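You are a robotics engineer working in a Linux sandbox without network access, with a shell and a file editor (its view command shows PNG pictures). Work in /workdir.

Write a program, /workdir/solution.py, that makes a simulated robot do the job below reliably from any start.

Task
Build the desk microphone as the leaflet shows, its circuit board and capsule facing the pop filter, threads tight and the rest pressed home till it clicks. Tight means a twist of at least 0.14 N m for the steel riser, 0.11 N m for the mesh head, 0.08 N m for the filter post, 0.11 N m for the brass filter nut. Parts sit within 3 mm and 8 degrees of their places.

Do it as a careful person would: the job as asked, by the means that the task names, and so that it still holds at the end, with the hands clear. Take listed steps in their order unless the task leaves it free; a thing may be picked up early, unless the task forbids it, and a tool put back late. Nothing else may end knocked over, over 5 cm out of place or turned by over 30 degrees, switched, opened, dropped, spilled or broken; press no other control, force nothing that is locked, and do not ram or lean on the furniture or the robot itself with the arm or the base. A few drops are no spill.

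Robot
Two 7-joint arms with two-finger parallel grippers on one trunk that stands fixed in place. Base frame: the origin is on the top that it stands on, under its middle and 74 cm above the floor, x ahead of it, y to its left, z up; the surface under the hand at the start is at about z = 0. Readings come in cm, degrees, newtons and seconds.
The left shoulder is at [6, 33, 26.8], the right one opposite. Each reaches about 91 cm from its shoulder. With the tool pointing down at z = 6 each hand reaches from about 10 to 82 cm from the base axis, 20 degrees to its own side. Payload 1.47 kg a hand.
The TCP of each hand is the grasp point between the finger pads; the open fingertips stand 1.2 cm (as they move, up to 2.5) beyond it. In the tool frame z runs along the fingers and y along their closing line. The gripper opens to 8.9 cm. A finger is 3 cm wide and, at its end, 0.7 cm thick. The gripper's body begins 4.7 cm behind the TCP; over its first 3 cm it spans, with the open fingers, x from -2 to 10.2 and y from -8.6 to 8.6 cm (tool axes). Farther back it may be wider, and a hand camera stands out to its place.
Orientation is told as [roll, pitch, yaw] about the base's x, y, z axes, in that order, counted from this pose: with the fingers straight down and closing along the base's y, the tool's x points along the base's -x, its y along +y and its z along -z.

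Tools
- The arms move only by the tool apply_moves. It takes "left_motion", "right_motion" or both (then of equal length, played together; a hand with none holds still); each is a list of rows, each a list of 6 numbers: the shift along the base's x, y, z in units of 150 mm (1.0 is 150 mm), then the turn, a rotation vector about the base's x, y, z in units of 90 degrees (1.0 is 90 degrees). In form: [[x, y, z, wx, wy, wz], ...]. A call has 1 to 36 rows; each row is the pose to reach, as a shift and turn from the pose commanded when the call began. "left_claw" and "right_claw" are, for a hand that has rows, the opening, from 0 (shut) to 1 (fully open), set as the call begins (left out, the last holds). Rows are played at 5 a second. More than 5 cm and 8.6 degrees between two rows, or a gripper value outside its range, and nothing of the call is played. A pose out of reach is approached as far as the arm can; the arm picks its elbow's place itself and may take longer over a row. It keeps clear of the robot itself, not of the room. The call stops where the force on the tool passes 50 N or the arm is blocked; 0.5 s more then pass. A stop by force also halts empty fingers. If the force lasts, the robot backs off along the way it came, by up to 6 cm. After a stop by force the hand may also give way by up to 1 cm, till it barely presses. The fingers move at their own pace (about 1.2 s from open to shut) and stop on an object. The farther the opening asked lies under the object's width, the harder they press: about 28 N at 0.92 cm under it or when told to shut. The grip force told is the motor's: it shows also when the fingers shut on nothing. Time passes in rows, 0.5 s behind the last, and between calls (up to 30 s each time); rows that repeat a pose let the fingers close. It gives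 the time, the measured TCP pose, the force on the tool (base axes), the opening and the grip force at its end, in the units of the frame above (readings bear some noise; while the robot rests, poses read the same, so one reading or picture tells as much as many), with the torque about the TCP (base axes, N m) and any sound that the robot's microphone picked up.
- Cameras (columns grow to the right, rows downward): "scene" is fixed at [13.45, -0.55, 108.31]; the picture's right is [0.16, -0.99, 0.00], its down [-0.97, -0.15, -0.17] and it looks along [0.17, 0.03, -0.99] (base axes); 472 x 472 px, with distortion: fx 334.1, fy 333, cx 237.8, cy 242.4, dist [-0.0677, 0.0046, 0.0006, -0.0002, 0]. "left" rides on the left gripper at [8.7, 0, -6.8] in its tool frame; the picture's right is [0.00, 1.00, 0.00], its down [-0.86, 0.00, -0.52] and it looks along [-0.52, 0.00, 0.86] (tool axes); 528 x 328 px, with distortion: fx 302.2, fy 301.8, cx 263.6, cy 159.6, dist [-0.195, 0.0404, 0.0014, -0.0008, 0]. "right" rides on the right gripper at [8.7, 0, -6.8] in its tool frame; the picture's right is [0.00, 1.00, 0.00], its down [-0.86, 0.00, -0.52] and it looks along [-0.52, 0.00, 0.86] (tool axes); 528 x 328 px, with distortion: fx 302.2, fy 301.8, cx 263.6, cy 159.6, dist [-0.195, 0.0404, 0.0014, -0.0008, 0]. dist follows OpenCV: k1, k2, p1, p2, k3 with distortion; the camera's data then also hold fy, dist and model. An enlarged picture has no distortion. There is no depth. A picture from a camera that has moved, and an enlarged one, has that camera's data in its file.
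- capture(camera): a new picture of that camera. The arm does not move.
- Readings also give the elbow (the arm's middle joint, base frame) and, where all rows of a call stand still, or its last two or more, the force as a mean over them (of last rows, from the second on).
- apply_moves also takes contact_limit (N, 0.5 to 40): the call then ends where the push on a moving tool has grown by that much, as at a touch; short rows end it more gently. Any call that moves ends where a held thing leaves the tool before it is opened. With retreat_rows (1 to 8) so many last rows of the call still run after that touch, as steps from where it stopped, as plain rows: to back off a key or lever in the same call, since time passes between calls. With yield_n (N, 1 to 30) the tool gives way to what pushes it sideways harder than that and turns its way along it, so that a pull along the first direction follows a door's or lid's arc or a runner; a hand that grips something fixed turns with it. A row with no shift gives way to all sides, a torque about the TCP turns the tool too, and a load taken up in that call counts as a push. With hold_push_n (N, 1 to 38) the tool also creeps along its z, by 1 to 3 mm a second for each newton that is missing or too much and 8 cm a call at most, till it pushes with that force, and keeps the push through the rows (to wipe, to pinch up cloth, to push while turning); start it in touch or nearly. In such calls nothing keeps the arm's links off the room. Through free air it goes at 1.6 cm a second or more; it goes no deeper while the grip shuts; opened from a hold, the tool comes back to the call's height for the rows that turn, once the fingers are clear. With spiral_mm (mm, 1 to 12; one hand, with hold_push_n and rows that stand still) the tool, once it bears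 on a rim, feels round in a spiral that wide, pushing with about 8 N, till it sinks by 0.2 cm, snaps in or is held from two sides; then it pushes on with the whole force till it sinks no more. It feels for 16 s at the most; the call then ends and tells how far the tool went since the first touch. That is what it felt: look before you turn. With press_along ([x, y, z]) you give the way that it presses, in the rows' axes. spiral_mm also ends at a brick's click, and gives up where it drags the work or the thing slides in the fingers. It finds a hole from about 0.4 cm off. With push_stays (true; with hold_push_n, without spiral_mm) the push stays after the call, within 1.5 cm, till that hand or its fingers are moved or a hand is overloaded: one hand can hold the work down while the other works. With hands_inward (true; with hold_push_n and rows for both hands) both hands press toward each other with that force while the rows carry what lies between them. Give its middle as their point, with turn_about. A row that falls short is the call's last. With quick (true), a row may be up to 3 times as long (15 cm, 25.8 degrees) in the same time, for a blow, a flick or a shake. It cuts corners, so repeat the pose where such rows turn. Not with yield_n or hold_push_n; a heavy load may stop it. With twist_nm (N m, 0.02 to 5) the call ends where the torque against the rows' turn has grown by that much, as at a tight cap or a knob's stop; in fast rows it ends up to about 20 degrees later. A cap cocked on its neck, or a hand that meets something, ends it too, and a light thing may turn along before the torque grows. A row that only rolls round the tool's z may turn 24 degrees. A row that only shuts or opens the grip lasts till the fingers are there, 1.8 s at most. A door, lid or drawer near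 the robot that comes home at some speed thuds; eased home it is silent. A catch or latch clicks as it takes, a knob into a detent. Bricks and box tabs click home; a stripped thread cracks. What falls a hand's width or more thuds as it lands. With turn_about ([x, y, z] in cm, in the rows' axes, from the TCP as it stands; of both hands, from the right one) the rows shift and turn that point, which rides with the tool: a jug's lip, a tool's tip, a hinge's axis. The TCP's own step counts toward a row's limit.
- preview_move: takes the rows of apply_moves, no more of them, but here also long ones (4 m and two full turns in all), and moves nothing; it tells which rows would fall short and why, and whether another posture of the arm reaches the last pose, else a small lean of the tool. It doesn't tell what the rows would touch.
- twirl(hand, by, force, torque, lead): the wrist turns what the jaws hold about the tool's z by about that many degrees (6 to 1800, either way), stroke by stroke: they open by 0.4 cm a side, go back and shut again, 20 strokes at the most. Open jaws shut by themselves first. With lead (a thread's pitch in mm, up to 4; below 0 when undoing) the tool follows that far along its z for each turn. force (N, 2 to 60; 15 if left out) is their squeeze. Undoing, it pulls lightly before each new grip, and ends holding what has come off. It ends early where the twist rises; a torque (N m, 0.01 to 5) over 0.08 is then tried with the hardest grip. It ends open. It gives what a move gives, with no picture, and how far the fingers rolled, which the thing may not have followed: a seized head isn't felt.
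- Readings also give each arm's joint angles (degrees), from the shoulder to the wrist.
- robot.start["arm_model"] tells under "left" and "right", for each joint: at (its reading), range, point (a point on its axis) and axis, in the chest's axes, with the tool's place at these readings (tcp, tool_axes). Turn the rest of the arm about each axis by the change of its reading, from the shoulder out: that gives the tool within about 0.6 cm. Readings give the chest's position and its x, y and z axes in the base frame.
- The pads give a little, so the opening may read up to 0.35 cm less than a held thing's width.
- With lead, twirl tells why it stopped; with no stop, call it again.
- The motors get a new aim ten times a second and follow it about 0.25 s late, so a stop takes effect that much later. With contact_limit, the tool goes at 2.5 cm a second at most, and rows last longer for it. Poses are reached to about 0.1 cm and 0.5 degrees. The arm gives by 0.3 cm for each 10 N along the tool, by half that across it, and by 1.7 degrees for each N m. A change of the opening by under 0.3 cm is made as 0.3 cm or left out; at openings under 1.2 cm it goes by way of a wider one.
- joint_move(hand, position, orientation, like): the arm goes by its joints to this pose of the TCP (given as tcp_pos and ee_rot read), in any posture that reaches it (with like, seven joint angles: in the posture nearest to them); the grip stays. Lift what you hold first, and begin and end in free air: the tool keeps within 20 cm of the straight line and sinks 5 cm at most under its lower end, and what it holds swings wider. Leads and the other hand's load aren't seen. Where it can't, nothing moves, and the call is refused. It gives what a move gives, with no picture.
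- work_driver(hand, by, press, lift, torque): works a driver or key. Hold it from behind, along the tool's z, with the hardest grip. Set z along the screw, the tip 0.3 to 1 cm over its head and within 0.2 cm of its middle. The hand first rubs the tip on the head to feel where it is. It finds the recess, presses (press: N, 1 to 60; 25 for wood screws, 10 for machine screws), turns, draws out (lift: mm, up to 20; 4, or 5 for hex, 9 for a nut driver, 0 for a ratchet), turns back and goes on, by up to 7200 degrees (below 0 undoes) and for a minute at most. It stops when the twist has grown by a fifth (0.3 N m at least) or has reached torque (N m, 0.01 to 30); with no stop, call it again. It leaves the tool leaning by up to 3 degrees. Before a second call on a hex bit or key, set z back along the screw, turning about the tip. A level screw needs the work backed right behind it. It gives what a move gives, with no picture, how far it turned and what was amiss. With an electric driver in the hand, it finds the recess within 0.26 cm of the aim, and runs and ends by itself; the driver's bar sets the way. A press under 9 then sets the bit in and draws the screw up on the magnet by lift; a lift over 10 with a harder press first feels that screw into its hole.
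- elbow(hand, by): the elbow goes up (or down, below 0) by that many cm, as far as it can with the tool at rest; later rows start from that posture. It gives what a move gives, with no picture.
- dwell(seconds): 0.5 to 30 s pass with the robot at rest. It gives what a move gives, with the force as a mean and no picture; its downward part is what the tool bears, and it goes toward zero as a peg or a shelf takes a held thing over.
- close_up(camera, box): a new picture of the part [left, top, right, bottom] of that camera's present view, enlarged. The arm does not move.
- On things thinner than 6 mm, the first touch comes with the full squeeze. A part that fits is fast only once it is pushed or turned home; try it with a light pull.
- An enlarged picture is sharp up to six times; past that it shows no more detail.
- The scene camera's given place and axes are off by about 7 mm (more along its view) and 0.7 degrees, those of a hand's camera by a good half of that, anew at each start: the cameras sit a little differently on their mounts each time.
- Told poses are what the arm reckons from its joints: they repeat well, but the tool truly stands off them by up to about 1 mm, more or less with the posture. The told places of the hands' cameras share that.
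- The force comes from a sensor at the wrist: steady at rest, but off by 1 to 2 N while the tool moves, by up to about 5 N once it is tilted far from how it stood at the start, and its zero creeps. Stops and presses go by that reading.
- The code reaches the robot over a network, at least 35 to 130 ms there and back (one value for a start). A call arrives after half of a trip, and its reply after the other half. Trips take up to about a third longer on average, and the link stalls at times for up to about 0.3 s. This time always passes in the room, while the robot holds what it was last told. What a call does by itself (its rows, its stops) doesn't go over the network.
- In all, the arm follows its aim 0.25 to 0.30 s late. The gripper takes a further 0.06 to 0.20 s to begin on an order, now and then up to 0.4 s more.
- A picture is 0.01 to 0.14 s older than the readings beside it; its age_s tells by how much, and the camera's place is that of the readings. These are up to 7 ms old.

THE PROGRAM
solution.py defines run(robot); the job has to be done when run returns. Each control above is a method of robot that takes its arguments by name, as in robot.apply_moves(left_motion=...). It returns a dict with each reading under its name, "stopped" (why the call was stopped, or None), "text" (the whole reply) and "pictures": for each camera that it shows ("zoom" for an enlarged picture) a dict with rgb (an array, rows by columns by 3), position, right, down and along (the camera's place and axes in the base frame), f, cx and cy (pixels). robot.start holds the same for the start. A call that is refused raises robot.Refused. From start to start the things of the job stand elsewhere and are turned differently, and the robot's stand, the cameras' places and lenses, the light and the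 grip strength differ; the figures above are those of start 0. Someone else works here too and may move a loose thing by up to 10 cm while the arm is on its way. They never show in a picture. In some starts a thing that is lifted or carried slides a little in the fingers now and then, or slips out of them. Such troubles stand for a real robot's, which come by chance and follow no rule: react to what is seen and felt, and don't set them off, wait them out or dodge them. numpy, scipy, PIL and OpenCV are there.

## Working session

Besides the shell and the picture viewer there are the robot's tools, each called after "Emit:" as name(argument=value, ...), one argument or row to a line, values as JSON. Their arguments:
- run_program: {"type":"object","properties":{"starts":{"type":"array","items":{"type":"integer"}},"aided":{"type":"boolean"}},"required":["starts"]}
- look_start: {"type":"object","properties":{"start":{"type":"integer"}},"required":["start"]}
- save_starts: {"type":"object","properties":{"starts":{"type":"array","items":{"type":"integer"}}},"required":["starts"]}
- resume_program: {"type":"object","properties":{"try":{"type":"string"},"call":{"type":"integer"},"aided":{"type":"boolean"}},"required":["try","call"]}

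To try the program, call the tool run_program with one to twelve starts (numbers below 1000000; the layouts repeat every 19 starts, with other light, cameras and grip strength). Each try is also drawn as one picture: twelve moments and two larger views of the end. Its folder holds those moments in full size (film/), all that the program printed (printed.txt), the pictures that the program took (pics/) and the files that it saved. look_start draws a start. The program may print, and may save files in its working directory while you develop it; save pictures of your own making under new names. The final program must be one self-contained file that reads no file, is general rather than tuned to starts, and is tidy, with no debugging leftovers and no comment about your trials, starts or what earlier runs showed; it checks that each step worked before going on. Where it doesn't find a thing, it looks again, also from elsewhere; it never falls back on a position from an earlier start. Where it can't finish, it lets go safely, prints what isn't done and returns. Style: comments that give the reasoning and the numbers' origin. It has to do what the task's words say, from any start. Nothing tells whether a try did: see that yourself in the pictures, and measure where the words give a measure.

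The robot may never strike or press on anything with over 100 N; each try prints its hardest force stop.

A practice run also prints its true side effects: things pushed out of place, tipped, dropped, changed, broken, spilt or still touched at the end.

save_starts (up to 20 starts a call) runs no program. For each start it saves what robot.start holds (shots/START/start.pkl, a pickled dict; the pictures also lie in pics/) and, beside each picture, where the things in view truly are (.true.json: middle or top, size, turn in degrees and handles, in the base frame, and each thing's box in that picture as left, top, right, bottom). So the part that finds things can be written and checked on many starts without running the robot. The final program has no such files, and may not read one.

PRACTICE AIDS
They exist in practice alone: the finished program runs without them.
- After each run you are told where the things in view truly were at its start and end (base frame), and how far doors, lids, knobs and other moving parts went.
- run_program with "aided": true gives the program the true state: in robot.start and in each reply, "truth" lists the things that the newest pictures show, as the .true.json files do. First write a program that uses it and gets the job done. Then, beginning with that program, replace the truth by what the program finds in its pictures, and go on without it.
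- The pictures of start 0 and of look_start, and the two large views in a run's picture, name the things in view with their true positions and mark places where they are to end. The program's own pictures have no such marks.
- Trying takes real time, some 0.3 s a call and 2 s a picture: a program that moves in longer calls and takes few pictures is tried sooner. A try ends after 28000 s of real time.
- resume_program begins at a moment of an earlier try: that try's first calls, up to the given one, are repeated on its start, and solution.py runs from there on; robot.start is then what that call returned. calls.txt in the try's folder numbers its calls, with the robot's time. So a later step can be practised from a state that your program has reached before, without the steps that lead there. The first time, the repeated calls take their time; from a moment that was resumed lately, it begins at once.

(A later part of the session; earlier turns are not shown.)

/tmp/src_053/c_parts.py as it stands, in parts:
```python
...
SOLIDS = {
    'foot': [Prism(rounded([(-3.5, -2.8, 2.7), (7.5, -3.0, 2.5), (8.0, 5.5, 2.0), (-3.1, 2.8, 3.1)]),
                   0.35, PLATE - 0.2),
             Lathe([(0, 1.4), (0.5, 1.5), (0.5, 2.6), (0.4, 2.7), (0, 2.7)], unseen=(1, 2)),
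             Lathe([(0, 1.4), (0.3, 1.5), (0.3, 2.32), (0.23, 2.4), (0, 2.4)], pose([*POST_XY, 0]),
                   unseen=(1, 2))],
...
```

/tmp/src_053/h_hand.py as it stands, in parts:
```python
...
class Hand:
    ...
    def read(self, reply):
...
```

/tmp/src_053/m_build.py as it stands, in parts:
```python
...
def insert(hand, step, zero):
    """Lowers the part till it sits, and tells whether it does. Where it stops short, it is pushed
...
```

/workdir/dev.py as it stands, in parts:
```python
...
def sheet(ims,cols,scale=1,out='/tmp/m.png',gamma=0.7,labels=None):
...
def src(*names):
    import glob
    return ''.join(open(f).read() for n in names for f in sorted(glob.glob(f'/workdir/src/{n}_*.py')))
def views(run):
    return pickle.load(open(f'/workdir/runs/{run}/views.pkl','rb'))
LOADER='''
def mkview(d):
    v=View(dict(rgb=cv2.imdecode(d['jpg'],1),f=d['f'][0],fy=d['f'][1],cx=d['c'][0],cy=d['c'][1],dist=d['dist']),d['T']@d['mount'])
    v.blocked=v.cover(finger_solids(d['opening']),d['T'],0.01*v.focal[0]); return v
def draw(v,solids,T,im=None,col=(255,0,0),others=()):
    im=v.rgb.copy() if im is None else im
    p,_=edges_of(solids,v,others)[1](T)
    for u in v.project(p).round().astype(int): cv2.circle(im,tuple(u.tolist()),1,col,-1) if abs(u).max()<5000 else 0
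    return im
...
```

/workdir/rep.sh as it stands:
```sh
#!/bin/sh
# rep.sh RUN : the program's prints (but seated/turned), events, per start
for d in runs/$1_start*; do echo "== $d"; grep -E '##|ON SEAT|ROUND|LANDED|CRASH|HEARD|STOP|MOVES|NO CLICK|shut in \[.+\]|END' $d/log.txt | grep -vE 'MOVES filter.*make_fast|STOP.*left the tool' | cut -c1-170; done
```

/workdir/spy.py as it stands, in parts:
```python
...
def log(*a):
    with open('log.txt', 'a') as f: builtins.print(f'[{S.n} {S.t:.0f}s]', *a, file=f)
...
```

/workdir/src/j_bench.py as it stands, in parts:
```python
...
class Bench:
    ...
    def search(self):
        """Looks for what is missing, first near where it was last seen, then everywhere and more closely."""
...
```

Emit:
run_program(
  starts=[215,224,225,226,227,228,229,230,231,232,233,235],
  aided=true,
)

```text
start 215: the program ran to its end; ended at 1595 s after 921 calls; force stops 0; side effects: none; picture: runs/055_start215/film.png
truly, at the start (base frame, cm): cast microphone foot middle [18.4, 7.6, 1.4], turned -161.0 degrees; circuit board middle [24.2, 21.8, 2.0], turned 67.0 degrees; blue body sleeve middle [28.7, 30.6, 2.5], turned 63.0 degrees; red trim ring middle [46.9, -9.2, 0.3], turned 116.0 degrees; pop filter middle [43.1, -39.6, 3.9], turned 118.0 degrees; steel riser middle [39.1, 9.4, 1.1], turned -175.0 degrees; shock mount middle [39.0, 22.3, 1.3], turned -25.0 degrees; microphone frame middle [9.8, -13.9, 2.0], turned -14.0 degrees; copper capsule deck middle [19.4, -8.5, 1.4], turned -56.0 degrees; gold capsule middle [37.4, -19.2, 0.7], turned -87.0 degrees; mesh head middle [35.9, -7.0, 2.1], turned 104.0 degrees; filter post middle [30.1, -14.9, 7.2], turned -100.0 degrees; brass filter nut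 middle [26.1, -40.5, 0.7], turned 115.0 degrees; leaflet middle [57.3, 23.0, 13.3], turned -88.0 degrees; solder station heat knob middle [53.0, -49.1, 2.8], turned to 0.0 degrees (shut 0.0, open 270.0); solder station middle [60.2, -55.2, 6.8], turned -100.0 degrees
truly, at the end (base frame, cm): cast microphone foot middle [18.4, 7.6, 1.4], turned -161.0 degrees; circuit board middle [19.9, 9.1, 11.8], turned -162.0 degrees; blue body sleeve middle [19.9, 9.1, 11.8], turned -98.0 degrees; red trim ring middle [19.9, 9.1, 14.9], turned -45.0 degrees; pop filter middle [12.9, 5.1, 17.7], turned -161.0 degrees; steel riser middle [19.9, 9.1, 4.1], turned 0.0 degrees; shock mount middle [19.9, 9.1, 6.9], turned 173.0 degrees; microphone frame middle [19.9, 9.1, 10.6], turned 18.0 degrees; copper capsule deck middle [19.9, 9.1, 15.3], turned 140.0 degrees; gold capsule middle [19.9, 9.1, 17.8], turned 19.0 degrees; mesh head middle [19.9, 9.1, 17.9], turned -19.0 degrees; filter post middle [14.3, 1.3, 8.8], turned 98.0 degrees; brass filter nut middle [14.3, 1.3, 15.6], turned 5.0 degrees
truly, parts that move: solder station heat knob turns from 0 (shut) to 270 (open) degrees: 0 at the start, 0 to 0 on the way, 0 at the end

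start 224: the program ran to its end; ended at 1663 s after 965 calls; force stops 0; side effects: none; picture: runs/055_start224/film.png
truly, at the start (base frame, cm): cast microphone foot middle [39.4, 1.2, 1.4], turned -156.0 degrees; circuit board middle [36.6, 35.2, 2.0], turned 179.0 degrees; blue body sleeve middle [38.4, 51.7, 2.5], turned 53.0 degrees; red trim ring middle [18.2, 10.4, 0.3], turned 125.0 degrees; pop filter middle [22.9, -29.6, 3.9], turned -12.0 degrees; steel riser middle [27.2, 19.5, 1.1], turned -7.0 degrees; shock mount middle [15.0, 22.1, 1.3], turned 118.0 degrees; microphone frame middle [40.9, 25.4, 2.0], turned 94.0 degrees; copper capsule deck middle [24.5, -16.5, 1.4], turned -60.0 degrees; gold capsule middle [46.6, -23.0, 0.7], turned -83.0 degrees; mesh head middle [14.8, -23.9, 2.1], turned 37.0 degrees; filter post middle [52.3, -12.8, 7.2], turned -57.0 degrees; brass filter nut middle [26.5, -9.5, 0.7], turned 81.0 degrees; leaflet middle [64.0, 17.4, 13.3], turned -93.0 degrees; solder station heat knob middle [63.0, -44.1, 2.8], turned to 0.0 degrees (shut 0.0, open 270.0)
truly, at the end (base frame, cm): cast microphone foot middle [39.4, 1.2, 1.4], turned -157.0 degrees; blue body sleeve middle [40.8, 2.9, 11.8], turned -104.0 degrees; red trim ring middle [40.8, 2.8, 14.9], turned -31.0 degrees; pop filter middle [34.2, -1.8, 17.7], turned -156.0 degrees; steel riser middle [40.8, 2.8, 4.1], turned 62.0 degrees; shock mount middle [40.8, 2.8, 6.9], turned -40.0 degrees; microphone frame middle [40.8, 2.8, 10.6], turned 23.0 degrees; copper capsule deck middle [40.8, 2.8, 15.3], turned 163.0 degrees; mesh head middle [40.8, 2.8, 17.9], turned -30.0 degrees; filter post middle [35.8, -5.4, 8.8], turned -34.0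 degrees; brass filter nut middle [35.8, -5.4, 15.6], turned 121.0 degrees
truly, parts that move: solder station heat knob turns from 0 (shut) to 270 (open) degrees: 0 at the start, 0 to 0 on the way, 0 at the end

start 225: the program ran to its end; ended at 655 s after 378 calls; force stops 0; side effects: none; picture: runs/055_start225/film.png
truly, at the start (base frame, cm): cast microphone foot middle [31.4, -3.7, 1.4], turned -138.0 degrees; circuit board middle [23.9, 18.7, 2.0], turned 77.0 degrees; blue body sleeve middle [35.2, 20.5, 2.5], turned 84.0 degrees; red trim ring middle [25.3, -28.6, 0.3], turned -110.0 degrees; pop filter middle [48.7, -16.8, 3.9], turned 104.0 degrees; steel riser middle [48.4, 2.2, 1.1], turned -149.0 degrees; shock mount middle [41.6, 28.8, 1.3], turned -58.0 degrees; microphone frame middle [21.8, 33.6, 2.0], turned -26.0 degrees; copper capsule deck middle [33.0, -26.8, 1.4], turned 74.0 degrees; gold capsule middle [43.8, -26.0, 0.7], turned 94.0 degrees; mesh head middle [64.3, -8.8, 2.1], turned 75.0 degrees; filter post middle [55.1, -6.8, 7.2], turned -83.0 degrees; brass filter nut middle [28.9, -20.1, 0.7], turned -36.0 degrees; leaflet middle [67.9, 25.9, 13.3], turned -90.0 degrees
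truly, at the end (base frame, cm): cast microphone foot middle [31.4, -3.7, 1.4], turned -138.0 degrees; circuit board middle [23.9, 18.7, 2.0], turned 77.0 degrees; blue body sleeve middle [44.0, 15.1, 2.5], turned -16.0 degrees; red trim ring middle [25.3, -28.6, 0.3], turned -110.0 degrees; pop filter middle [43.9, 44.9, 3.9], turned 24.0 degrees; shock mount middle [41.6, 28.8, 1.3], turned -58.0 degrees; microphone frame middle [21.8, 33.6, 2.0], turned -26.0 degrees; copper capsule deck middle [33.0, -26.8, 1.4], turned 74.0 degrees; gold capsule middle [43.8, -26.0, 0.7], turned 94.0 degrees; mesh head middle [55.6, -29.9, 2.1], turned 165.0 degrees; filter post middle [43.9, -45.0, 7.2], turned -23.0 degrees; brass filter nut middle [34.9, -39.0, 0.7], turned 13.0 degrees
truly, parts that move: solder station heat knob turns from 0 (shut) to 270 (open) degrees: 0 at the start, 0 to 0 on the way, 0 at the end

start 226: the program ran to its end; ended at 1534 s after 931 calls; force stops 0; side effects: none; picture: runs/055_start226/film.png
truly, at the start (base frame, cm): cast microphone foot middle [24.4, 9.2, 1.4], turned 3.0 degrees; circuit board middle [17.0, 24.1, 2.0], turned 0.0 degrees; blue body sleeve middle [9.2, 7.4, 2.5], turned -33.0 degrees; red trim ring middle [38.3, 6.3, 0.3], turned -65.0 degrees; pop filter middle [48.2, -23.1, 3.9], turned 130.0 degrees; steel riser middle [41.8, -0.1, 1.1], turned 174.0 degrees; shock mount middle [49.5, 33.2, 1.3], turned 142.0 degrees; microphone frame middle [38.1, 18.9, 2.0], turned -28.0 degrees; copper capsule deck middle [23.1, -2.7, 1.4], turned -21.0 degrees; gold capsule middle [31.3, -4.5, 0.7], turned 44.0 degrees; mesh head middle [8.9, -8.0, 2.1], turned -77.0 degrees; filter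 post middle [48.1, -6.3, 7.2], turned -122.0 degrees; brass filter nut middle [49.0, -40.5, 0.7], turned 136.0 degrees; leaflet middle [67.0, 16.5, 13.3], turned -93.0 degrees
truly, at the end (base frame, cm): cast microphone foot middle [24.4, 9.2, 1.4], turned 3.0 degrees; blue body sleeve middle [22.6, 8.1, 11.8], turned -30.0 degrees; red trim ring middle [22.6, 8.1, 14.9], turned -62.0 degrees; pop filter middle [30.4, 10.2, 17.7], turned 3.0 degrees; steel riser middle [22.6, 8.1, 4.1], turned 144.0 degrees; shock mount middle [22.6, 8.1, 6.9], turned 144.0 degrees; microphone frame middle [22.6, 8.1, 10.6], turned -177.0 degrees; copper capsule deck middle [22.6, 8.1, 15.3], turned -19.0 degrees; gold capsule middle [22.6, 8.1, 17.8], turned -178.0 degrees; mesh head middle [22.6, 8.1, 17.9], turned 25.0 degrees; filter post middle [30.1, 14.1, 8.8], turned -59.0 degrees; brass filter nut middle [30.1, 14.1, 15.6], turned -139.0 degrees
truly, parts that move: solder station heat knob turns from 0 (shut) to 270 (open) degrees: 0 at the start, 0 to 0 on the way, 0 at the end

start 227: the program ran to its end; ended at 1828 s after 1058 calls; force stops 0; side effects: none; picture: runs/055_start227/film.png
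truly, at the start (base frame, cm): cast microphone foot middle [20.5, -1.2, 1.4], turned -5.0 degrees; circuit board middle [34.2, 28.0, 2.0], turned 169.0 degrees; blue body sleeve middle [34.7, 11.7, 2.5], turned 63.0 degrees; red trim ring middle [19.9, -32.9, 0.3], turned 170.0 degrees; pop filter middle [4.6, -44.7, 3.9], turned -56.0 degrees; steel riser middle [14.6, 15.1, 1.1], turned -159.0 degrees; shock mount middle [34.9, 36.6, 1.3], turned 161.0 degrees; microphone frame middle [34.4, -5.8, 2.0], turned -56.0 degrees; copper capsule deck middle [43.2, -13.6, 1.4], turned -110.0 degrees; gold capsule middle [36.5, 4.6, 0.7], turned -103.0 degrees; mesh head middle [10.1, -19.6, 2.1], turned -12.0 degrees; filter post middle [26.6, -24.3, 7.2], turned -86.0 degrees; brass filter nut middle [24.6, -14.5, 0.7], turned -4.0 degrees; leaflet middle [58.5, 14.9, 13.3], turned -90.0 degrees; solder station heat knob middle [53.0, -54.1, 2.8], turned to 0.0 degrees (shut 0.0, open 270.0)
truly, at the end (base frame, cm): cast microphone foot middle [20.5, -1.2, 1.4], turned -5.0 degrees; blue body sleeve middle [18.5, -2.0, 11.8], turned 56.0 degrees; red trim ring middle [18.5, -2.0, 14.9], turned 165.0 degrees; pop filter middle [26.5, -1.0, 17.7], turned -5.0 degrees; steel riser middle [18.5, -2.0, 4.1], turned -119.0 degrees; shock mount middle [18.5, -2.0, 6.9], turned 156.0 degrees; microphone frame middle [18.5, -2.0, 10.6], turned -5.0 degrees; copper capsule deck middle [18.5, -2.0, 15.3], turned -115.0 degrees; mesh head middle [18.5, -2.0, 17.9], turned -27.0 degrees; filter post middle [26.8, 2.9, 8.8], turned 19.0 degrees; brass filter nut middle [26.8, 2.9, 15.6], turned 154.0 degrees
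truly, parts that move: solder station heat knob turns from 0 (shut) to 270 (open) degrees: 0 at the start, 0 to 0 on the way, 0 at the end

start 228: the program ran to its end; ended at 760 s after 429 calls; force stops 0; side effects: none; picture: runs/055_start228/film.png
truly, at the start (base frame, cm): cast microphone foot middle [40.1, 6.7, 1.4], turned 8.0 degrees; circuit board middle [22.9, 11.4, 2.0], turned -117.0 degrees; blue body sleeve middle [34.0, 32.1, 2.5], turned -63.0 degrees; red trim ring middle [11.5, -12.9, 0.3], turned 95.0 degrees; pop filter middle [39.6, -26.0, 3.9], turned 148.0 degrees; steel riser middle [20.9, 6.2, 1.1], turned 6.0 degrees; shock mount middle [35.5, 41.6, 1.3], turned 99.0 degrees; microphone frame middle [18.6, -2.4, 2.0], turned 58.0 degrees; copper capsule deck middle [27.2, -18.5, 1.4], turned -92.0 degrees; gold capsule middle [52.7, -20.6, 0.7], turned -24.0 degrees; mesh head middle [49.5, -9.1, 2.1], turned 176.0 degrees; filter post middle [57.5, -6.2, 7.2], turned -81.0 degrees; brass filter nut middle [35.0, -5.5, 0.7], turned -67.0 degrees; leaflet middle [65.6, 23.6, 13.3], turned -84.0 degrees
truly, at the end (base frame, cm): cast microphone foot middle [40.1, 6.7, 1.4], turned 8.0 degrees; circuit board middle [20.0, 18.1, 2.0], turned -98.0 degrees; blue body sleeve middle [34.0, 32.1, 2.5], turned -63.0 degrees; red trim ring middle [11.5, -12.9, 0.3], turned 95.0 degrees; pop filter middle [39.6, -26.0, 3.9], turned 148.0 degrees; steel riser middle [-5.6, 13.1, 2.5], turned 84.0 degrees; microphone frame middle [19.8, 3.0, 3.3], turned -41.0 degrees; copper capsule deck middle [27.2, -18.5, 1.4], turned -92.0 degrees; gold capsule middle [52.7, -20.6, 0.7], turned -24.0 degrees; mesh head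 middle [56.0, -32.9, 2.8], turned 117.0 degrees; filter post middle [47.0, -41.9, 7.2], turned 139.0 degrees; brass filter nut middle [26.0, -9.1, 1.0], turned -81.0 degrees
truly, parts that move: solder station heat knob turns from 0 (shut) to 270 (open) degrees: 0 at the start, 0 to 0 on the way, 0 at the end

start 229: the program ran to its end; ended at 672 s after 392 calls; force stops 0; side effects: dm board on the floor; picture: runs/055_start229/film.png
truly, at the start (base frame, cm): cast microphone foot middle [42.6, 23.4, 1.4], turned 80.0 degrees; circuit board middle [40.4, 47.5, 2.0], turned 36.0 degrees; blue body sleeve middle [26.0, 57.3, 2.5], turned -3.0 degrees; red trim ring middle [53.2, 6.7, 0.3], turned -71.0 degrees; pop filter middle [43.4, 9.1, 3.9], turned 101.0 degrees; steel riser middle [48.3, 51.7, 1.1], turned 106.0 degrees; shock mount middle [30.0, 39.7, 1.3], turned -138.0 degrees; microphone frame middle [30.7, 4.3, 2.0], turned 83.0 degrees; copper capsule deck middle [27.4, 26.4, 1.4], turned 99.0 degrees; gold capsule middle [20.3, -5.8, 0.7], turned -163.0 degrees; mesh head middle [46.2, -14.7, 2.1], turned 142.0 degrees; filter post middle [36.9, -0.2, 7.2], turned -83.0 degrees; brass filter nut middle [23.2, -17.3, 0.7], turned 99.0 degrees
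truly, at the end (base frame, cm): cast microphone foot middle [42.5, 23.4, 1.4], turned 80.0 degrees; circuit board middle [-7.9, 8.1, -73.4], turned -121.0 degrees; blue body sleeve middle [26.0, 57.3, 2.5], turned -3.0 degrees; red trim ring middle [53.2, 6.7, 0.3], turned -71.0 degrees; pop filter middle [43.4, 9.1, 3.9], turned 101.0 degrees; steel riser middle [43.2, 21.3, 4.1], turned -108.0 degrees; shock mount middle [43.2, 21.3, 6.9], turned -58.0 degrees; microphone frame middle [43.2, 21.3, 10.6], turned 80.0 degrees; copper capsule deck middle [27.4, 26.4, 1.4], turned 99.0 degrees; gold capsule middle [20.3, -5.8, 0.7], turned -163.0 degrees; mesh head middle [46.2, -14.7, 2.1], turned 142.0 degrees; filter post middle [36.9, -0.2, 7.2], turned -83.0 degrees; brass filter nut middle [23.2, -17.3, 0.7], turned 99.0 degrees
truly, parts that move: solder station heat knob turns from 0 (shut) to 270 (open) degrees: 0 at the start, 0 to 0 on the way, 0 at the end

start 230: the program ran to its end; ended at 661 s after 388 calls; force stops 0; side effects: none; picture: runs/055_start230/film.png
truly, at the start (base frame, cm): cast microphone foot middle [19.1, -13.2, 1.4], turned 15.0 degrees; blue body sleeve middle [33.0, 20.6, 2.5], turned 120.0 degrees; red trim ring middle [38.9, -48.4, 0.3], turned -51.0 degrees; pop filter middle [39.3, -0.6, 3.9], turned -100.0 degrees; steel riser middle [20.8, 4.4, 1.1], turned -44.0 degrees; shock mount middle [31.3, 31.0, 1.3], turned 39.0 degrees; microphone frame middle [43.5, -11.9, 2.0], turned -126.0 degrees; copper capsule deck middle [52.6, -7.0, 1.4], turned -47.0 degrees; gold capsule middle [22.7, -31.8, 0.7], turned 10.0 degrees; mesh head middle [34.4, -23.3, 2.1], turned -49.0 degrees; filter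 post middle [45.3, -20.3, 7.2], turned -53.0 degrees; brass filter nut middle [33.0, -13.7, 0.7], turned -132.0 degrees; leaflet middle [60.5, 20.1, 13.3], turned -86.0 degrees; solder station heat knob middle [58.0, -54.1, 2.8], turned to 0.0 degrees (shut 0.0, open 270.0); solder station middle [65.2, -60.2, 6.8], turned -100.0 degrees
truly, at the end (base frame, cm): cast microphone foot middle [19.1, -13.2, 1.4], turned 15.0 degrees; circuit board middle [17.6, -14.6, 11.8], turned -165.0 degrees; blue body sleeve middle [-6.0, 55.3, 2.5], turned -90.0 degrees; red trim ring middle [38.9, -48.4, 0.3], turned -51.0 degrees; pop filter middle [39.3, -0.6, 3.9], turned -100.0 degrees; steel riser middle [17.5, -14.6, 4.1], turned -161.0 degrees; shock mount middle [17.5, -14.6, 6.9], turned 54.0 degrees; microphone frame middle [17.5, -14.6, 10.6], turned -165.0 degrees; copper capsule deck middle [52.6, -7.0, 1.4], turned -47.0 degrees; gold capsule middle [22.7, -31.8, 0.7], turned 10.0 degrees; mesh head middle [34.4, -23.3, 2.1], turned -49.0 degrees; filter post middle [45.3, -20.3, 7.2], turned -53.0 degrees; brass filter nut middle [33.0, -13.7, 0.7], turned -132.0 degrees
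truly, parts that move: solder station heat knob turns from 0 (shut) to 270 (open) degrees: 0 at the start, 0 to 0 on the way, 0 at the end

start 231: the program ran to its end; ended at 844 s after 486 calls; force stops 0; side effects: dm deck on the floor; picture: runs/055_start231/film.png
truly, at the start (base frame, cm): cast microphone foot middle [36.4, 3.0, 1.4], turned 11.0 degrees; circuit board middle [46.6, 22.0, 2.0], turned 3.0 degrees; blue body sleeve middle [40.7, 40.5, 2.5], turned 154.0 degrees; red trim ring middle [8.7, -5.5, 0.3], turned 137.0 degrees; pop filter middle [38.7, -19.4, 3.9], turned 115.0 degrees; steel riser middle [18.8, 11.3, 1.1], turned 11.0 degrees; shock mount middle [34.9, 29.5, 1.3], turned -44.0 degrees; microphone frame middle [20.8, -2.8, 2.0], turned 64.0 degrees; copper capsule deck middle [53.5, -4.2, 1.4], turned 50.0 degrees; gold capsule middle [39.6, -27.6, 0.7], turned 169.0 degrees; mesh head middle [61.8, -4.2, 2.1], turned 28.0 degrees; filter post middle [45.3, -9.3, 7.2], turned -94.0 degrees; brass filter nut middle [29.3, -10.9, 0.7], turned -114.0 degrees; leaflet middle [63.3, 29.1, 13.3], turned -96.0 degrees; solder station heat knob middle [63.0, -44.1, 2.8], turned to 0.0 degrees (shut 0.0, open 270.0)
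truly, at the end (base frame, cm): cast microphone foot middle [36.4, 3.0, 1.4], turned 11.0 degrees; blue body sleeve middle [34.7, 1.7, 11.8], turned 165.0 degrees; red trim ring middle [8.7, -5.5, 0.3], turned 137.0 degrees; pop filter middle [38.7, -19.4, 3.9], turned 115.0 degrees; steel riser middle [34.7, 1.7, 4.1], turned 40.0 degrees; shock mount middle [34.7, 1.7, 6.9], turned -33.0 degrees; microphone frame middle [34.7, 1.7, 10.6], turned -169.0 degrees; copper capsule deck middle [-8.9, -14.7, -72.6], turned 10.0 degrees; gold capsule middle [39.6, -27.6, 0.7], turned 169.0 degrees; mesh head middle [61.8, -4.2, 2.1], turned 28.0 degrees; filter post middle [45.3, -9.3, 7.2], turned -94.0 degrees; brass filter nut middle [29.3, -10.9, 0.7], turned -114.0 degrees
truly, parts that move: solder station heat knob turns from 0 (shut) to 270 (open) degrees: 0 at the start, 0 to 0 on the way, 0 at the end

start 232: the program ran to its end; ended at 1133 s after 636 calls; force stops 0; side effects: dm capsule on the floor; picture: runs/055_start232/film.png
truly, at the start (base frame, cm): cast microphone foot middle [20.1, -3.8, 1.4], turned 119.0 degrees; circuit board middle [33.1, 5.0, 2.0], turned 164.0 degrees; blue body sleeve middle [38.3, 27.9, 2.5], turned 168.0 degrees; red trim ring middle [46.6, -23.3, 0.3], turned 134.0 degrees; pop filter middle [25.1, -37.6, 3.9], turned 0.0 degrees; steel riser middle [31.8, -27.8, 1.1], turned -71.0 degrees; shock mount middle [16.8, 23.9, 1.3], turned 42.0 degrees; microphone frame middle [39.9, -12.8, 2.0], turned 166.0 degrees; copper capsule deck middle [42.7, 10.4, 1.4], turned -59.0 degrees; gold capsule middle [54.8, -13.5, 0.7], turned 15.0 degrees; mesh head middle [15.2, -25.4, 2.1], turned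 127.0 degrees; filter post middle [38.6, -20.9, 7.2], turned -59.0 degrees; brass filter nut middle [33.5, -18.9, 0.7], turned 89.0 degrees; leaflet middle [64.5, 14.1, 13.3], turned -101.0 degrees
truly, at the end (base frame, cm): cast microphone foot middle [20.1, -3.9, 1.4], turned 119.0 degrees; blue body sleeve middle [21.9, -5.0, 11.8], turned -73.0 degrees; red trim ring middle [46.6, -23.3, 0.3], turned 134.0 degrees; pop filter middle [25.1, -37.6, 3.9], turned 0.0 degrees; shock mount middle [21.9, -5.0, 6.9], turned 164.0 degrees; copper capsule deck middle [21.9, -5.0, 15.3], turned 59.0 degrees; mesh head middle [31.9, 42.1, 2.8], turned 116.0 degrees; filter post middle [38.6, -20.9, 7.2], turned -59.0 degrees; brass filter nut middle [33.5, -18.9, 0.7], turned 89.0 degrees
truly, parts that move: solder station heat knob turns from 0 (shut) to 270 (open) degrees: 0 at the start, 0 to 0 on the way, 0 at the end

start 233: the program ran to its end; ended at 919 s after 556 calls; force stops 0; side effects: none; picture: runs/055_start233/film.png
truly, at the start (base frame, cm): cast microphone foot middle [34.8, -1.1, 1.4], turned -88.0 degrees; circuit board middle [34.1, 21.0, 2.0], turned -62.0 degrees; blue body sleeve middle [21.2, 2.8, 2.5], turned 126.0 degrees; red trim ring middle [47.8, -2.2, 0.3], turned 153.0 degrees; pop filter middle [55.9, -16.3, 3.9], turned 141.0 degrees; steel riser middle [28.8, -14.8, 1.1], turned 154.0 degrees; shock mount middle [33.8, 31.0, 1.3], turned 74.0 degrees; microphone frame middle [44.3, -14.8, 2.0], turned 107.0 degrees; copper capsule deck middle [29.1, -36.4, 1.4], turned 9.0 degrees; gold capsule middle [42.5, -28.5, 0.7], turned -38.0 degrees; mesh head middle [56.2, -28.4, 2.1], turned -153.0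 degrees; filter post middle [47.8, -22.1, 7.2], turned -103.0 degrees; brass filter nut middle [30.2, -24.7, 0.7], turned 72.0 degrees; solder station heat knob middle [63.0, -54.1, 2.8], turned to 0.0 degrees (shut 0.0, open 270.0); leaflet middle [65.2, 18.3, 13.3], turned -96.0 degrees; solder station middle [70.2, -60.2, 6.8], turned -100.0 degrees
truly, at the end (base frame, cm): cast microphone foot middle [34.8, -1.1, 1.4], turned -88.0 degrees; blue body sleeve middle [33.7, 0.8, 11.8], turned 38.0 degrees; red trim ring middle [-4.4, -57.8, 0.3], turned -58.0 degrees; pop filter middle [55.9, -16.3, 3.9], turned 141.0 degrees; steel riser middle [33.8, 0.8, 4.1], turned 79.0 degrees; shock mount middle [33.8, 0.8, 6.9], turned -14.0 degrees; microphone frame middle [33.8, 0.8, 10.6], turned -88.0 degrees; copper capsule deck middle [33.8, 0.8, 15.3], turned -80.0 degrees; gold capsule middle [33.8, 0.8, 17.8], turned 92.0 degrees; mesh head middle [56.2, -28.4, 2.1], turned -153.0 degrees; filter post middle [47.8, -22.1, 7.2], turned -103.0 degrees; brass filter nut middle [30.2, -24.7, 0.7], turned 72.0 degrees
truly, parts that move: solder station heat knob turns from 0 (shut) to 270 (open) degrees: 0 at the start, 0 to 0 on the way, 0 at the end

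start 235: the program ran to its end; ended at 871 s after 539 calls; force stops 0; side effects: none; picture: runs/055_start235/film.png
truly, at the start (base frame, cm): cast microphone foot middle [29.0, 16.2, 1.4], turned -24.0 degrees; circuit board middle [44.8, 26.9, 2.0], turned 104.0 degrees; blue body sleeve middle [24.4, 30.3, 2.5], turned 93.0 degrees; red trim ring middle [30.5, -15.1, 0.3], turned -19.0 degrees; pop filter middle [28.9, -4.7, 3.9], turned 111.0 degrees; steel riser middle [26.0, 45.9, 1.1], turned -91.0 degrees; shock mount middle [46.4, 36.7, 1.3], turned -135.0 degrees; microphone frame middle [35.0, 32.7, 2.0], turned -127.0 degrees; copper capsule deck middle [49.7, 16.4, 1.4], turned 107.0 degrees; gold capsule middle [40.3, -19.2, 0.7], turned -40.0 degrees; mesh head middle [48.8, -7.1, 2.1], turned 121.0 degrees; filter post middle [56.3, -2.3, 7.2], turned -53.0 degrees; brass filter nut middle [30.2, -29.3, 0.7], turned -127.0 degrees; leaflet middle [66.1, 28.5, 13.3], turned -94.0 degrees
truly, at the end (base frame, cm): cast microphone foot middle [29.0, 16.2, 1.4], turned -24.0 degrees; circuit board middle [26.8, 16.0, 11.8], turned -23.0 degrees; blue body sleeve middle [26.8, 16.0, 11.8], turned 57.0 degrees; red trim ring middle [30.5, -15.1, 0.3], turned -19.0 degrees; pop filter middle [28.9, -4.7, 3.9], turned 111.0 degrees; steel riser middle [26.8, 16.0, 4.1], turned 118.0 degrees; shock mount middle [26.8, 16.0, 6.9], turned -153.0 degrees; microphone frame middle [26.8, 16.0, 10.6], turned 157.0 degrees; gold capsule middle [40.3, -19.2, 0.7], turned -40.0 degrees; mesh head middle [48.8, -7.1, 2.1], turned 121.0 degrees; filter post middle [56.3, -2.3, 7.2], turned -53.0 degrees; brass filter nut middle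 [30.2, -29.3, 0.7], turned -127.0 degrees
truly, parts that move: solder station heat knob turns from 0 (shut) to 270 (open) degrees: 0 at the start, 0 to 0 on the way, 0 at the end
```

```bash
cd /workdir; ./rep.sh 055 | grep -v END | cut -c1-130
```

```text
== runs/055_start215
[591 1063s] ## Setback: the filter slipped out of the fingers.
[702 1243s]    HEARD heard: thud build_in/carry
[703 1245s] ## Setback: the nut slipped out of the fingers.
== runs/055_start224
[367 620s]    MOVES capsule [47.2, -23.9, 1.9] -> [24.9, -47.8, 6.2] tilt 0 carry
[368 625s]    MOVES capsule [24.9, -47.8, 6.2] -> [0.0, -57.5, 4.5] tilt 0 carry
[369 630s]    MOVES capsule [0.0, -57.5, 4.5] -> [0.0, -57.5, 1.9] tilt 0 
[375 639s] ## Setback: the capsule was left in an odd place.
[407 688s] LANDED capsule [-0.21 -0.05  0.01] tilt 0.0/0 yaw -0.3
[681 1180s]    MOVES nut [26.5, -9.5, 0.7] -> [19.0, 13.1, 13.7] tilt 1 carry
[682 1188s]    MOVES nut [19.0, 13.1, 13.7] -> [-2.1, 55.3, 10.9] tilt 1 carry
[683 1190s]    MOVES nut [-2.1, 55.3, 10.9] -> [-2.0, 55.4, 3.2] tilt 0 carry
[684 1195s]    MOVES nut [-2.0, 55.4, 3.2] -> [-2.1, 55.5, 0.7] tilt 0 
[690 1204s] ## Setback: the nut was left in an odd place.
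[722 1252s] LANDED nut [-0.06  0.01  0.  ] tilt 0.0/0
== runs/055_start225
[81 130s]    MOVES riser [46.9, 12.1, 2.5] -> [29.2, 38.6, 10.5] tilt 0 carry
[82 138s]    MOVES riser [29.2, 38.6, 10.5] -> [-5.3, 57.8, 5.0] tilt 0 carry
[83 143s]    MOVES riser [-5.3, 57.8, 5.0] -> [-5.3, 57.9, 2.5] tilt 0 
[89 152s] ## Setback: the riser was left in an odd place.
[136 221s] LANDED riser [-0.93 -9.76 -1.4 ] tilt 90.0/0
[141 226s] ## Setback: the riser has been moved.
[248 407s]    LOOKED ROUND [61.  6.  1.]
[324 556s]    MOVES nut [28.9, -20.1, 0.7] -> [21.8, -16.5, 0.7] tilt 0 take
[327 561s] ## Setback: the jaws missed the nut.
[375 648s] ## Not done: there is no way to take the riser. Not built in: riser, mount, frame, board, sleeve, deck, capsule, ring, 
== runs/055_start226
[238 400s] ## Setback: the right arm can't take the board that way.
[598 1027s]    MOVES filter [48.2, -23.1, 3.9] -> [0.5, -57.7, 6.4] tilt 0 carry
[600 1034s]    MOVES filter [0.4, -57.8, 6.4] -> [0.5, -57.8, 3.9] tilt 0 
[607 1043s] ## Setback: the filter was left in an odd place.
[611 1048s] LANDED filter [ 0.04  0.03 -0.05] tilt 0.0/0 yaw -0.6
== runs/055_start227
[76 126s]    shut in ['head']
[79 144s] ## Setback: the left arm can't take the head that way.
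[81 150s] ## Setback: the left arm can't take the head that way.
[139 269s] ## Setback: the riser slipped out of the fingers.
[463 816s] ## Setback: the ring lies otherwise than it seemed.
[719 1292s]    MOVES filter [31.9, -45.1, 3.9] -> [-5.0, -13.3, 8.4] tilt 0 carry
[720 1294s]    MOVES filter [-5.0, -13.3, 8.4] -> [-7.4, -13.3, 6.4] tilt 0 carry
[721 1299s]    MOVES filter [-7.4, -13.3, 6.4] -> [-7.4, -13.3, 3.9] tilt 0 
[728 1309s] ## Setback: the filter was left in an odd place.
[783 1391s] LANDED filter [ 3.08  1.79 -0.04] tilt 0.0/0 yaw -179.7
[792 1405s] ## Setback: the filter has been moved.
[802 1419s] ## Setback: the filter lies otherwise than it seemed.
== runs/055_start228
[80 128s]    MOVES riser [44.0, 23.9, 2.5] -> [-5.6, 13.1, 5.0] tilt 0 carry
[81 133s]    MOVES riser [-5.6, 13.1, 5.0] -> [-5.6, 13.1, 2.5] tilt 0 
[88 142s] ## Setback: the riser was left in an odd place.
[120 201s] LANDED riser [-0.63 33.8  -1.4 ] tilt 90.0/0
[127 219s] ## Setback: the riser has been moved.
[168 286s]    LOOKED ROUND [63.  0.  1.]
[231 415s] ## Setback: the riser has been moved.
[332 582s] ## Setback: the nut lies otherwise than it seemed.
[424 751s] ## Not done: there is no way to take the riser. Not built in: riser, mount, frame, board, sleeve, deck, capsule, ring, 
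== runs/055_start229
[188 333s] ## Setback: the frame slipped out of the fingers.
[265 467s]    MOVES board [40.4, 47.6, 2.0] -> [8.6, 10.3, 6.6] tilt 0 carry
[266 470s]    MOVES board [8.6, 10.3, 6.6] -> [-6.2, 10.4, 4.1] tilt 1 carry
[267 475s]    MOVES board [-6.2, 10.4, 4.1] -> [-6.3, 10.3, 2.0] tilt 1 
[271 480s]    MOVES board [-6.3, 10.3, 2.0] -> [-7.1, 10.3, 1.7] tilt 25 let_go
[272 482s]    MOVES board [-7.1, 10.3, 1.7] -> [-7.9, 8.1, -73.4] tilt 99 let_go
[272 482s]    HEARD heard: thud let_go
[274 486s] ## Setback: the board was left in an odd place.
[391 668s] LANDED board False
[391 668s] ## Not done: the board can't be found. Not built in: board, sleeve, deck, capsule, ring, head, post, filter, nut.
== runs/055_start230
[271 478s]    MOVES sleeve [33.1, 20.6, 2.5] -> [3.7, 56.9, 21.5] tilt 0 carry
[272 481s]    MOVES sleeve [3.7, 56.9, 21.5] -> [-5.9, 55.3, 4.9] tilt 0 carry
[273 487s]    MOVES sleeve [-5.9, 55.3, 4.9] -> [-6.0, 55.3, 2.5] tilt 0 
[280 497s] ## Setback: the sleeve was left in an odd place.
[387 656s] LANDED sleeve False
[387 656s] ## Not done: the sleeve can't be found. Not built in: sleeve, deck, capsule, ring, head, post, filter, nut.
== runs/055_start231
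[81 138s]    MOVES riser [20.2, 15.0, 2.5] -> [25.6, -46.8, 7.0] tilt 0 carry
[82 143s]    MOVES riser [25.6, -46.8, 7.0] -> [0.1, -57.5, 5.2] tilt 0 carry
[83 148s]    MOVES riser [0.1, -57.5, 5.2] -> [0.1, -57.5, 2.5] tilt 0 
[88 156s] ## Setback: the riser was left in an odd place.
[118 207s] LANDED riser [ 0.09 -0.06 -0.  ] tilt 0.0/0
[356 639s]    MOVES deck [53.5, -4.1, 1.4] -> [-9.4, -15.4, 3.9] tilt 1 carry
[357 645s]    MOVES deck [-9.4, -15.4, 3.9] -> [-9.4, -15.4, 0.6] tilt 1 
[359 648s]    MOVES deck [-9.5, -15.4, 0.7] -> [-8.9, -14.7, -72.6] tilt 0 let_go
[359 648s]    HEARD heard: thud let_go
[362 653s] ## Setback: the deck was left in an odd place.
[485 840s] LANDED deck False
[485 840s] ## Not done: the deck can't be found. Not built in: deck, capsule, ring, head, post, filter, nut.
== runs/055_start232
[46 67s]    shut in ['head']
[60 100s]    STOP stopped in row 15 (left hand): the arm was blocked (arm near the other arm); the commanded pose is now the measu
[60 100s] ## Setback: the left arm didn't get to where it was sent.
[194 368s]    MOVES mount [16.8, 23.9, 1.3] -> [22.9, 27.8, 1.3] tilt 0 take
[197 373s] ## Setback: the jaws missed the mount.
[208 404s] ## Setback: the right arm can't take the mount that way.
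[370 672s]    MOVES deck [42.7, 10.5, 1.4] -> [5.0, 56.9, 9.4] tilt 1 carry
[371 676s]    MOVES deck [5.0, 56.9, 9.4] -> [-3.8, 57.5, 4.0] tilt 0 carry
[372 681s]    MOVES deck [-3.8, 57.5, 4.0] -> [-3.8, 57.6, 1.4] tilt 0 
[379 691s] ## Setback: the deck was left in an odd place.
[425 761s] LANDED deck [ 0.21 -0.19 -0.  ] tilt 0.0/0
[516 931s]    MOVES capsule [40.9, -8.9, 1.9] -> [-9.2, -15.0, 6.3] tilt 0 carry
[517 933s]    MOVES capsule [-9.2, -15.0, 6.3] -> [-9.2, -15.0, 4.2] tilt 0 carry
[518 939s]    MOVES capsule [-9.2, -15.0, 4.2] -> [-9.2, -15.0, 1.0] tilt 0 
[520 941s]    MOVES capsule [-9.2, -14.9, 1.0] -> [-9.2, -14.9, -72.1] tilt 0 let_go
[520 941s]    HEARD heard: thud let_go
[523 947s] ## Setback: the capsule was left in an odd place.
[635 1128s] LANDED capsule False
[635 1128s] ## Not done: the capsule can't be found. Not built in: capsule, ring, head, post, filter, nut.
== runs/055_start233
[81 133s]    MOVES riser [20.0, -15.0, 2.5] -> [14.1, 10.2, 2.9] tilt 0 carry
[81 133s]    HEARD heard: thud carry
[82 135s]    MOVES riser [14.1, 10.2, 2.9] -> [14.1, 10.2, 2.5] tilt 0 carry
[82 135s] ## Setback: the riser slipped out of the fingers.
[417 712s]    MOVES ring [47.8, -2.2, 0.3] -> [50.2, 2.7, 0.3] tilt 0 take
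[420 717s] ## Setback: the jaws missed the ring.
[439 754s]    MOVES ring [50.2, 2.7, 0.3] -> [19.7, -52.6, 13.3] tilt 0 carry
[440 759s]    MOVES ring [19.7, -52.6, 13.3] -> [-4.4, -57.8, 2.8] tilt 0 carry
[441 764s]    MOVES ring [-4.4, -57.8, 2.8] -> [-4.4, -57.9, 0.3] tilt 0 
[448 774s] ## Setback: the ring was left in an odd place.
[555 916s] LANDED ring False
[555 916s] ## Not done: the ring can't be found. Not built in: ring, head, post, filter, nut.
== runs/055_start235
[299 484s]    MOVES sleeve [24.3, 30.3, 2.5] -> [26.6, -23.5, 21.4] tilt 0 carry
[300 491s]    MOVES sleeve [26.6, -23.5, 21.4] -> [4.5, -56.2, 5.0] tilt 0 carry
[301 496s]    MOVES sleeve [4.5, -56.2, 5.0] -> [4.4, -56.1, 2.5] tilt 0 
[308 505s] ## Setback: the sleeve was left in an odd place.
[312 510s] LANDED sleeve [ 0.03  0.05 -0.  ] tilt 0.0/0
[325 540s] ## Setback: the sleeve slipped out of the fingers.
[346 577s] ## Setback: the sleeve slipped out of the fingers.
[419 706s]    MOVES deck [49.7, 16.5, 1.4] -> [-4.1, 57.0, 9.4] tilt 0 carry
[420 708s]    MOVES deck [-4.1, 57.0, 9.4] -> [-4.0, 57.0, 3.5] tilt 0 carry
[421 712s]    MOVES deck [-4.0, 57.0, 3.5] -> [-4.0, 57.0, 1.4] tilt 0 
[428 722s] ## Setback: the deck was left in an odd place.
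[538 866s] LANDED deck False
[538 866s] ## Not done: the deck can't be found. Not built in: deck, capsule, ring, head, post, filter, nut.
```

```bash
cd /workdir; for s in 225 228; do grep -E "identify.* riser|confirm riser|LANDED|LOOKED|TAKE" runs/055_start$s/log.txt | cut -c1-120 | sed -n 4,24p; done; cat > /tmp/t.py <<'EOF'
from dev import *
import re
exec(src(*'abcdefghijkl')); exec(LOADER)
ims,labels=[],[]
for s in (225,228):
    V=views(f'055_start{s}')
    ns=[int(l[1:].split()[0]) for l in open(f'runs/055_start{s}/log.txt') if re.search('identify.* riser',l) and int(l[1:].split()[0])>89]
    for n in ns[:3]:
        i=[k for k,d in enumerate(V) if d['n']==n][0]
        v=mkview(V[i]); T=V[i+1]['poses']['riser']
        ims.append(draw(v,SOLIDS['riser'],T) if T is not None else v.rgb); labels.append(f'{s} {n}')
sheet(ims,3,0.8,labels=labels)
EOF
OMP_NUM_THREADS=1 timeout 300 python3 -c "import sys; sys.path.insert(0,'.'); exec(open('/tmp/t.py').read())"
```

```text
[55 75s]    confirm riser True 12 0.94 [-0.08 -0.15  0.  ] tilt 90.0/90
[66 106s] TAKE riser left next_grips at [47. 12.  4.] yaw -219 lean 0 w 2.20/4.00
[76 117s]    confirm riser True 12 1.22 [ 0.13  0.   -0.  ] tilt 0.0/0
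[136 221s]    identify [-6. 49.] riser 0.72 [-0.93 -9.76 -1.4 ] tilt 90.0/0
[136 221s] LANDED riser [-0.93 -9.76 -1.4 ] tilt 90.0/0
[136 221s] TAKE riser left next_grips at [-5.9 48.4  3.1] yaw -135 lean 35 w 2.20/4.00
[141 226s]    confirm riser False 1 0.72 [-7.57  6.22  1.41] tilt 90.0/0
[226 367s]    identify [60.  6.] riser 0.70 [ 65.86 -51.62  -1.4 ] tilt 90.0/0
[248 407s]    LOOKED ROUND [61.  6.  1.]
[248 407s] TAKE post right next_grips at [55.2 -7.  12.4] yaw -150 lean 0 w 1.35/3.15
[267 448s] TAKE head right shifting_grips at [64.5 -8.8  2.9] yaw 75 lean 0 w 4.06/5.86
[289 489s] TAKE filter left next_grips at [ 49.7 -16.9   6.3] yaw 15 lean 0 w 0.56/2.36
[311 537s] TAKE nut left next_grips at [ 29.1 -20.3   3. ] yaw -250 lean 0 w 2.00/3.80
[335 576s] TAKE nut right next_grips at [ 21.7 -16.5   3. ] yaw -130 lean 0 w 2.00/3.80
[353 608s] TAKE sleeve left next_grips at [35.4 20.4  4.9] yaw -200 lean 0 w 4.04/5.84
[64 103s] TAKE riser left next_grips at [44. 24.  4.] yaw -204 lean 0 w 2.20/4.00
[74 113s]    confirm riser True 1 1.04 [0.07 0.09 0.  ] tilt 0.0/0
[75 113s]    confirm riser True 12 1.04 [0.06 0.09 0.  ] tilt 0.0/0
[120 201s]    identify [-7. 49.] riser 0.86 [-0.63 33.8  -1.4 ] tilt 90.0/0
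[120 201s] LANDED riser [-0.63 33.8  -1.4 ] tilt 90.0/0
[120 201s] TAKE riser left next_grips at [-6.6 46.5  3.1] yaw 45 lean 35 w 2.20/4.00
[127 219s]    confirm riser False 1 0.86 [-18.36  24.35  14.65] tilt 90.0/0
[162 274s]    identify [62. -0.] riser 0.74 [ 68.67 -12.87  -1.4 ] tilt 90.0/0
[165 278s]    confirm riser False 1 0.74 [-56.07  39.45 -13.53] tilt 90.0/0
[168 286s]    confirm riser False 1 0.74 [-66.71 -12.83 -16.38] tilt 90.0/0
[168 286s]    LOOKED ROUND [63.  0.  1.]
[223 400s]    identify [ 75. -17.] riser 0.68 [ 81.38 -28.76  -1.4 ] tilt 90.0/0
[225 400s] TAKE riser right shifting_grips at [ 74.5 -15.8   2.9] yaw 6 lean 35 w 5.00/6.62
[231 415s]    confirm riser False 1 0.68 [-77.68 -37.64   1.46] tilt 90.0/0
[302 532s]    identify [59.  3.] riser 0.87 [64.71 -8.93 -1.4 ] tilt 90.0/0
[303 532s] TAKE post right next_grips at [57.6 -6.1 12.4] yaw -160 lean 0 w 1.35/3.15
[321 568s] TAKE nut left next_grips at [35.1 -5.4  3. ] yaw -250 lean 0 w 2.00/3.80
[332 582s] TAKE nut left next_grips at [34.9 -5.7  2.9] yaw 90 lean 12 w 2.08/3.88
[361 635s] TAKE head right next_grips at [48.7 -8.9  2.9] yaw -4 lean 35 w 4.06/5.86
[381 677s] TAKE board right next_grips at [23.  11.3  2.7] yaw -26 lean 0 w 1.60/3.40
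[402 711s] TAKE frame right next_grips at [18.4 -3.2  3. ] yaw -121 lean 24 w 3.90/5.70
```

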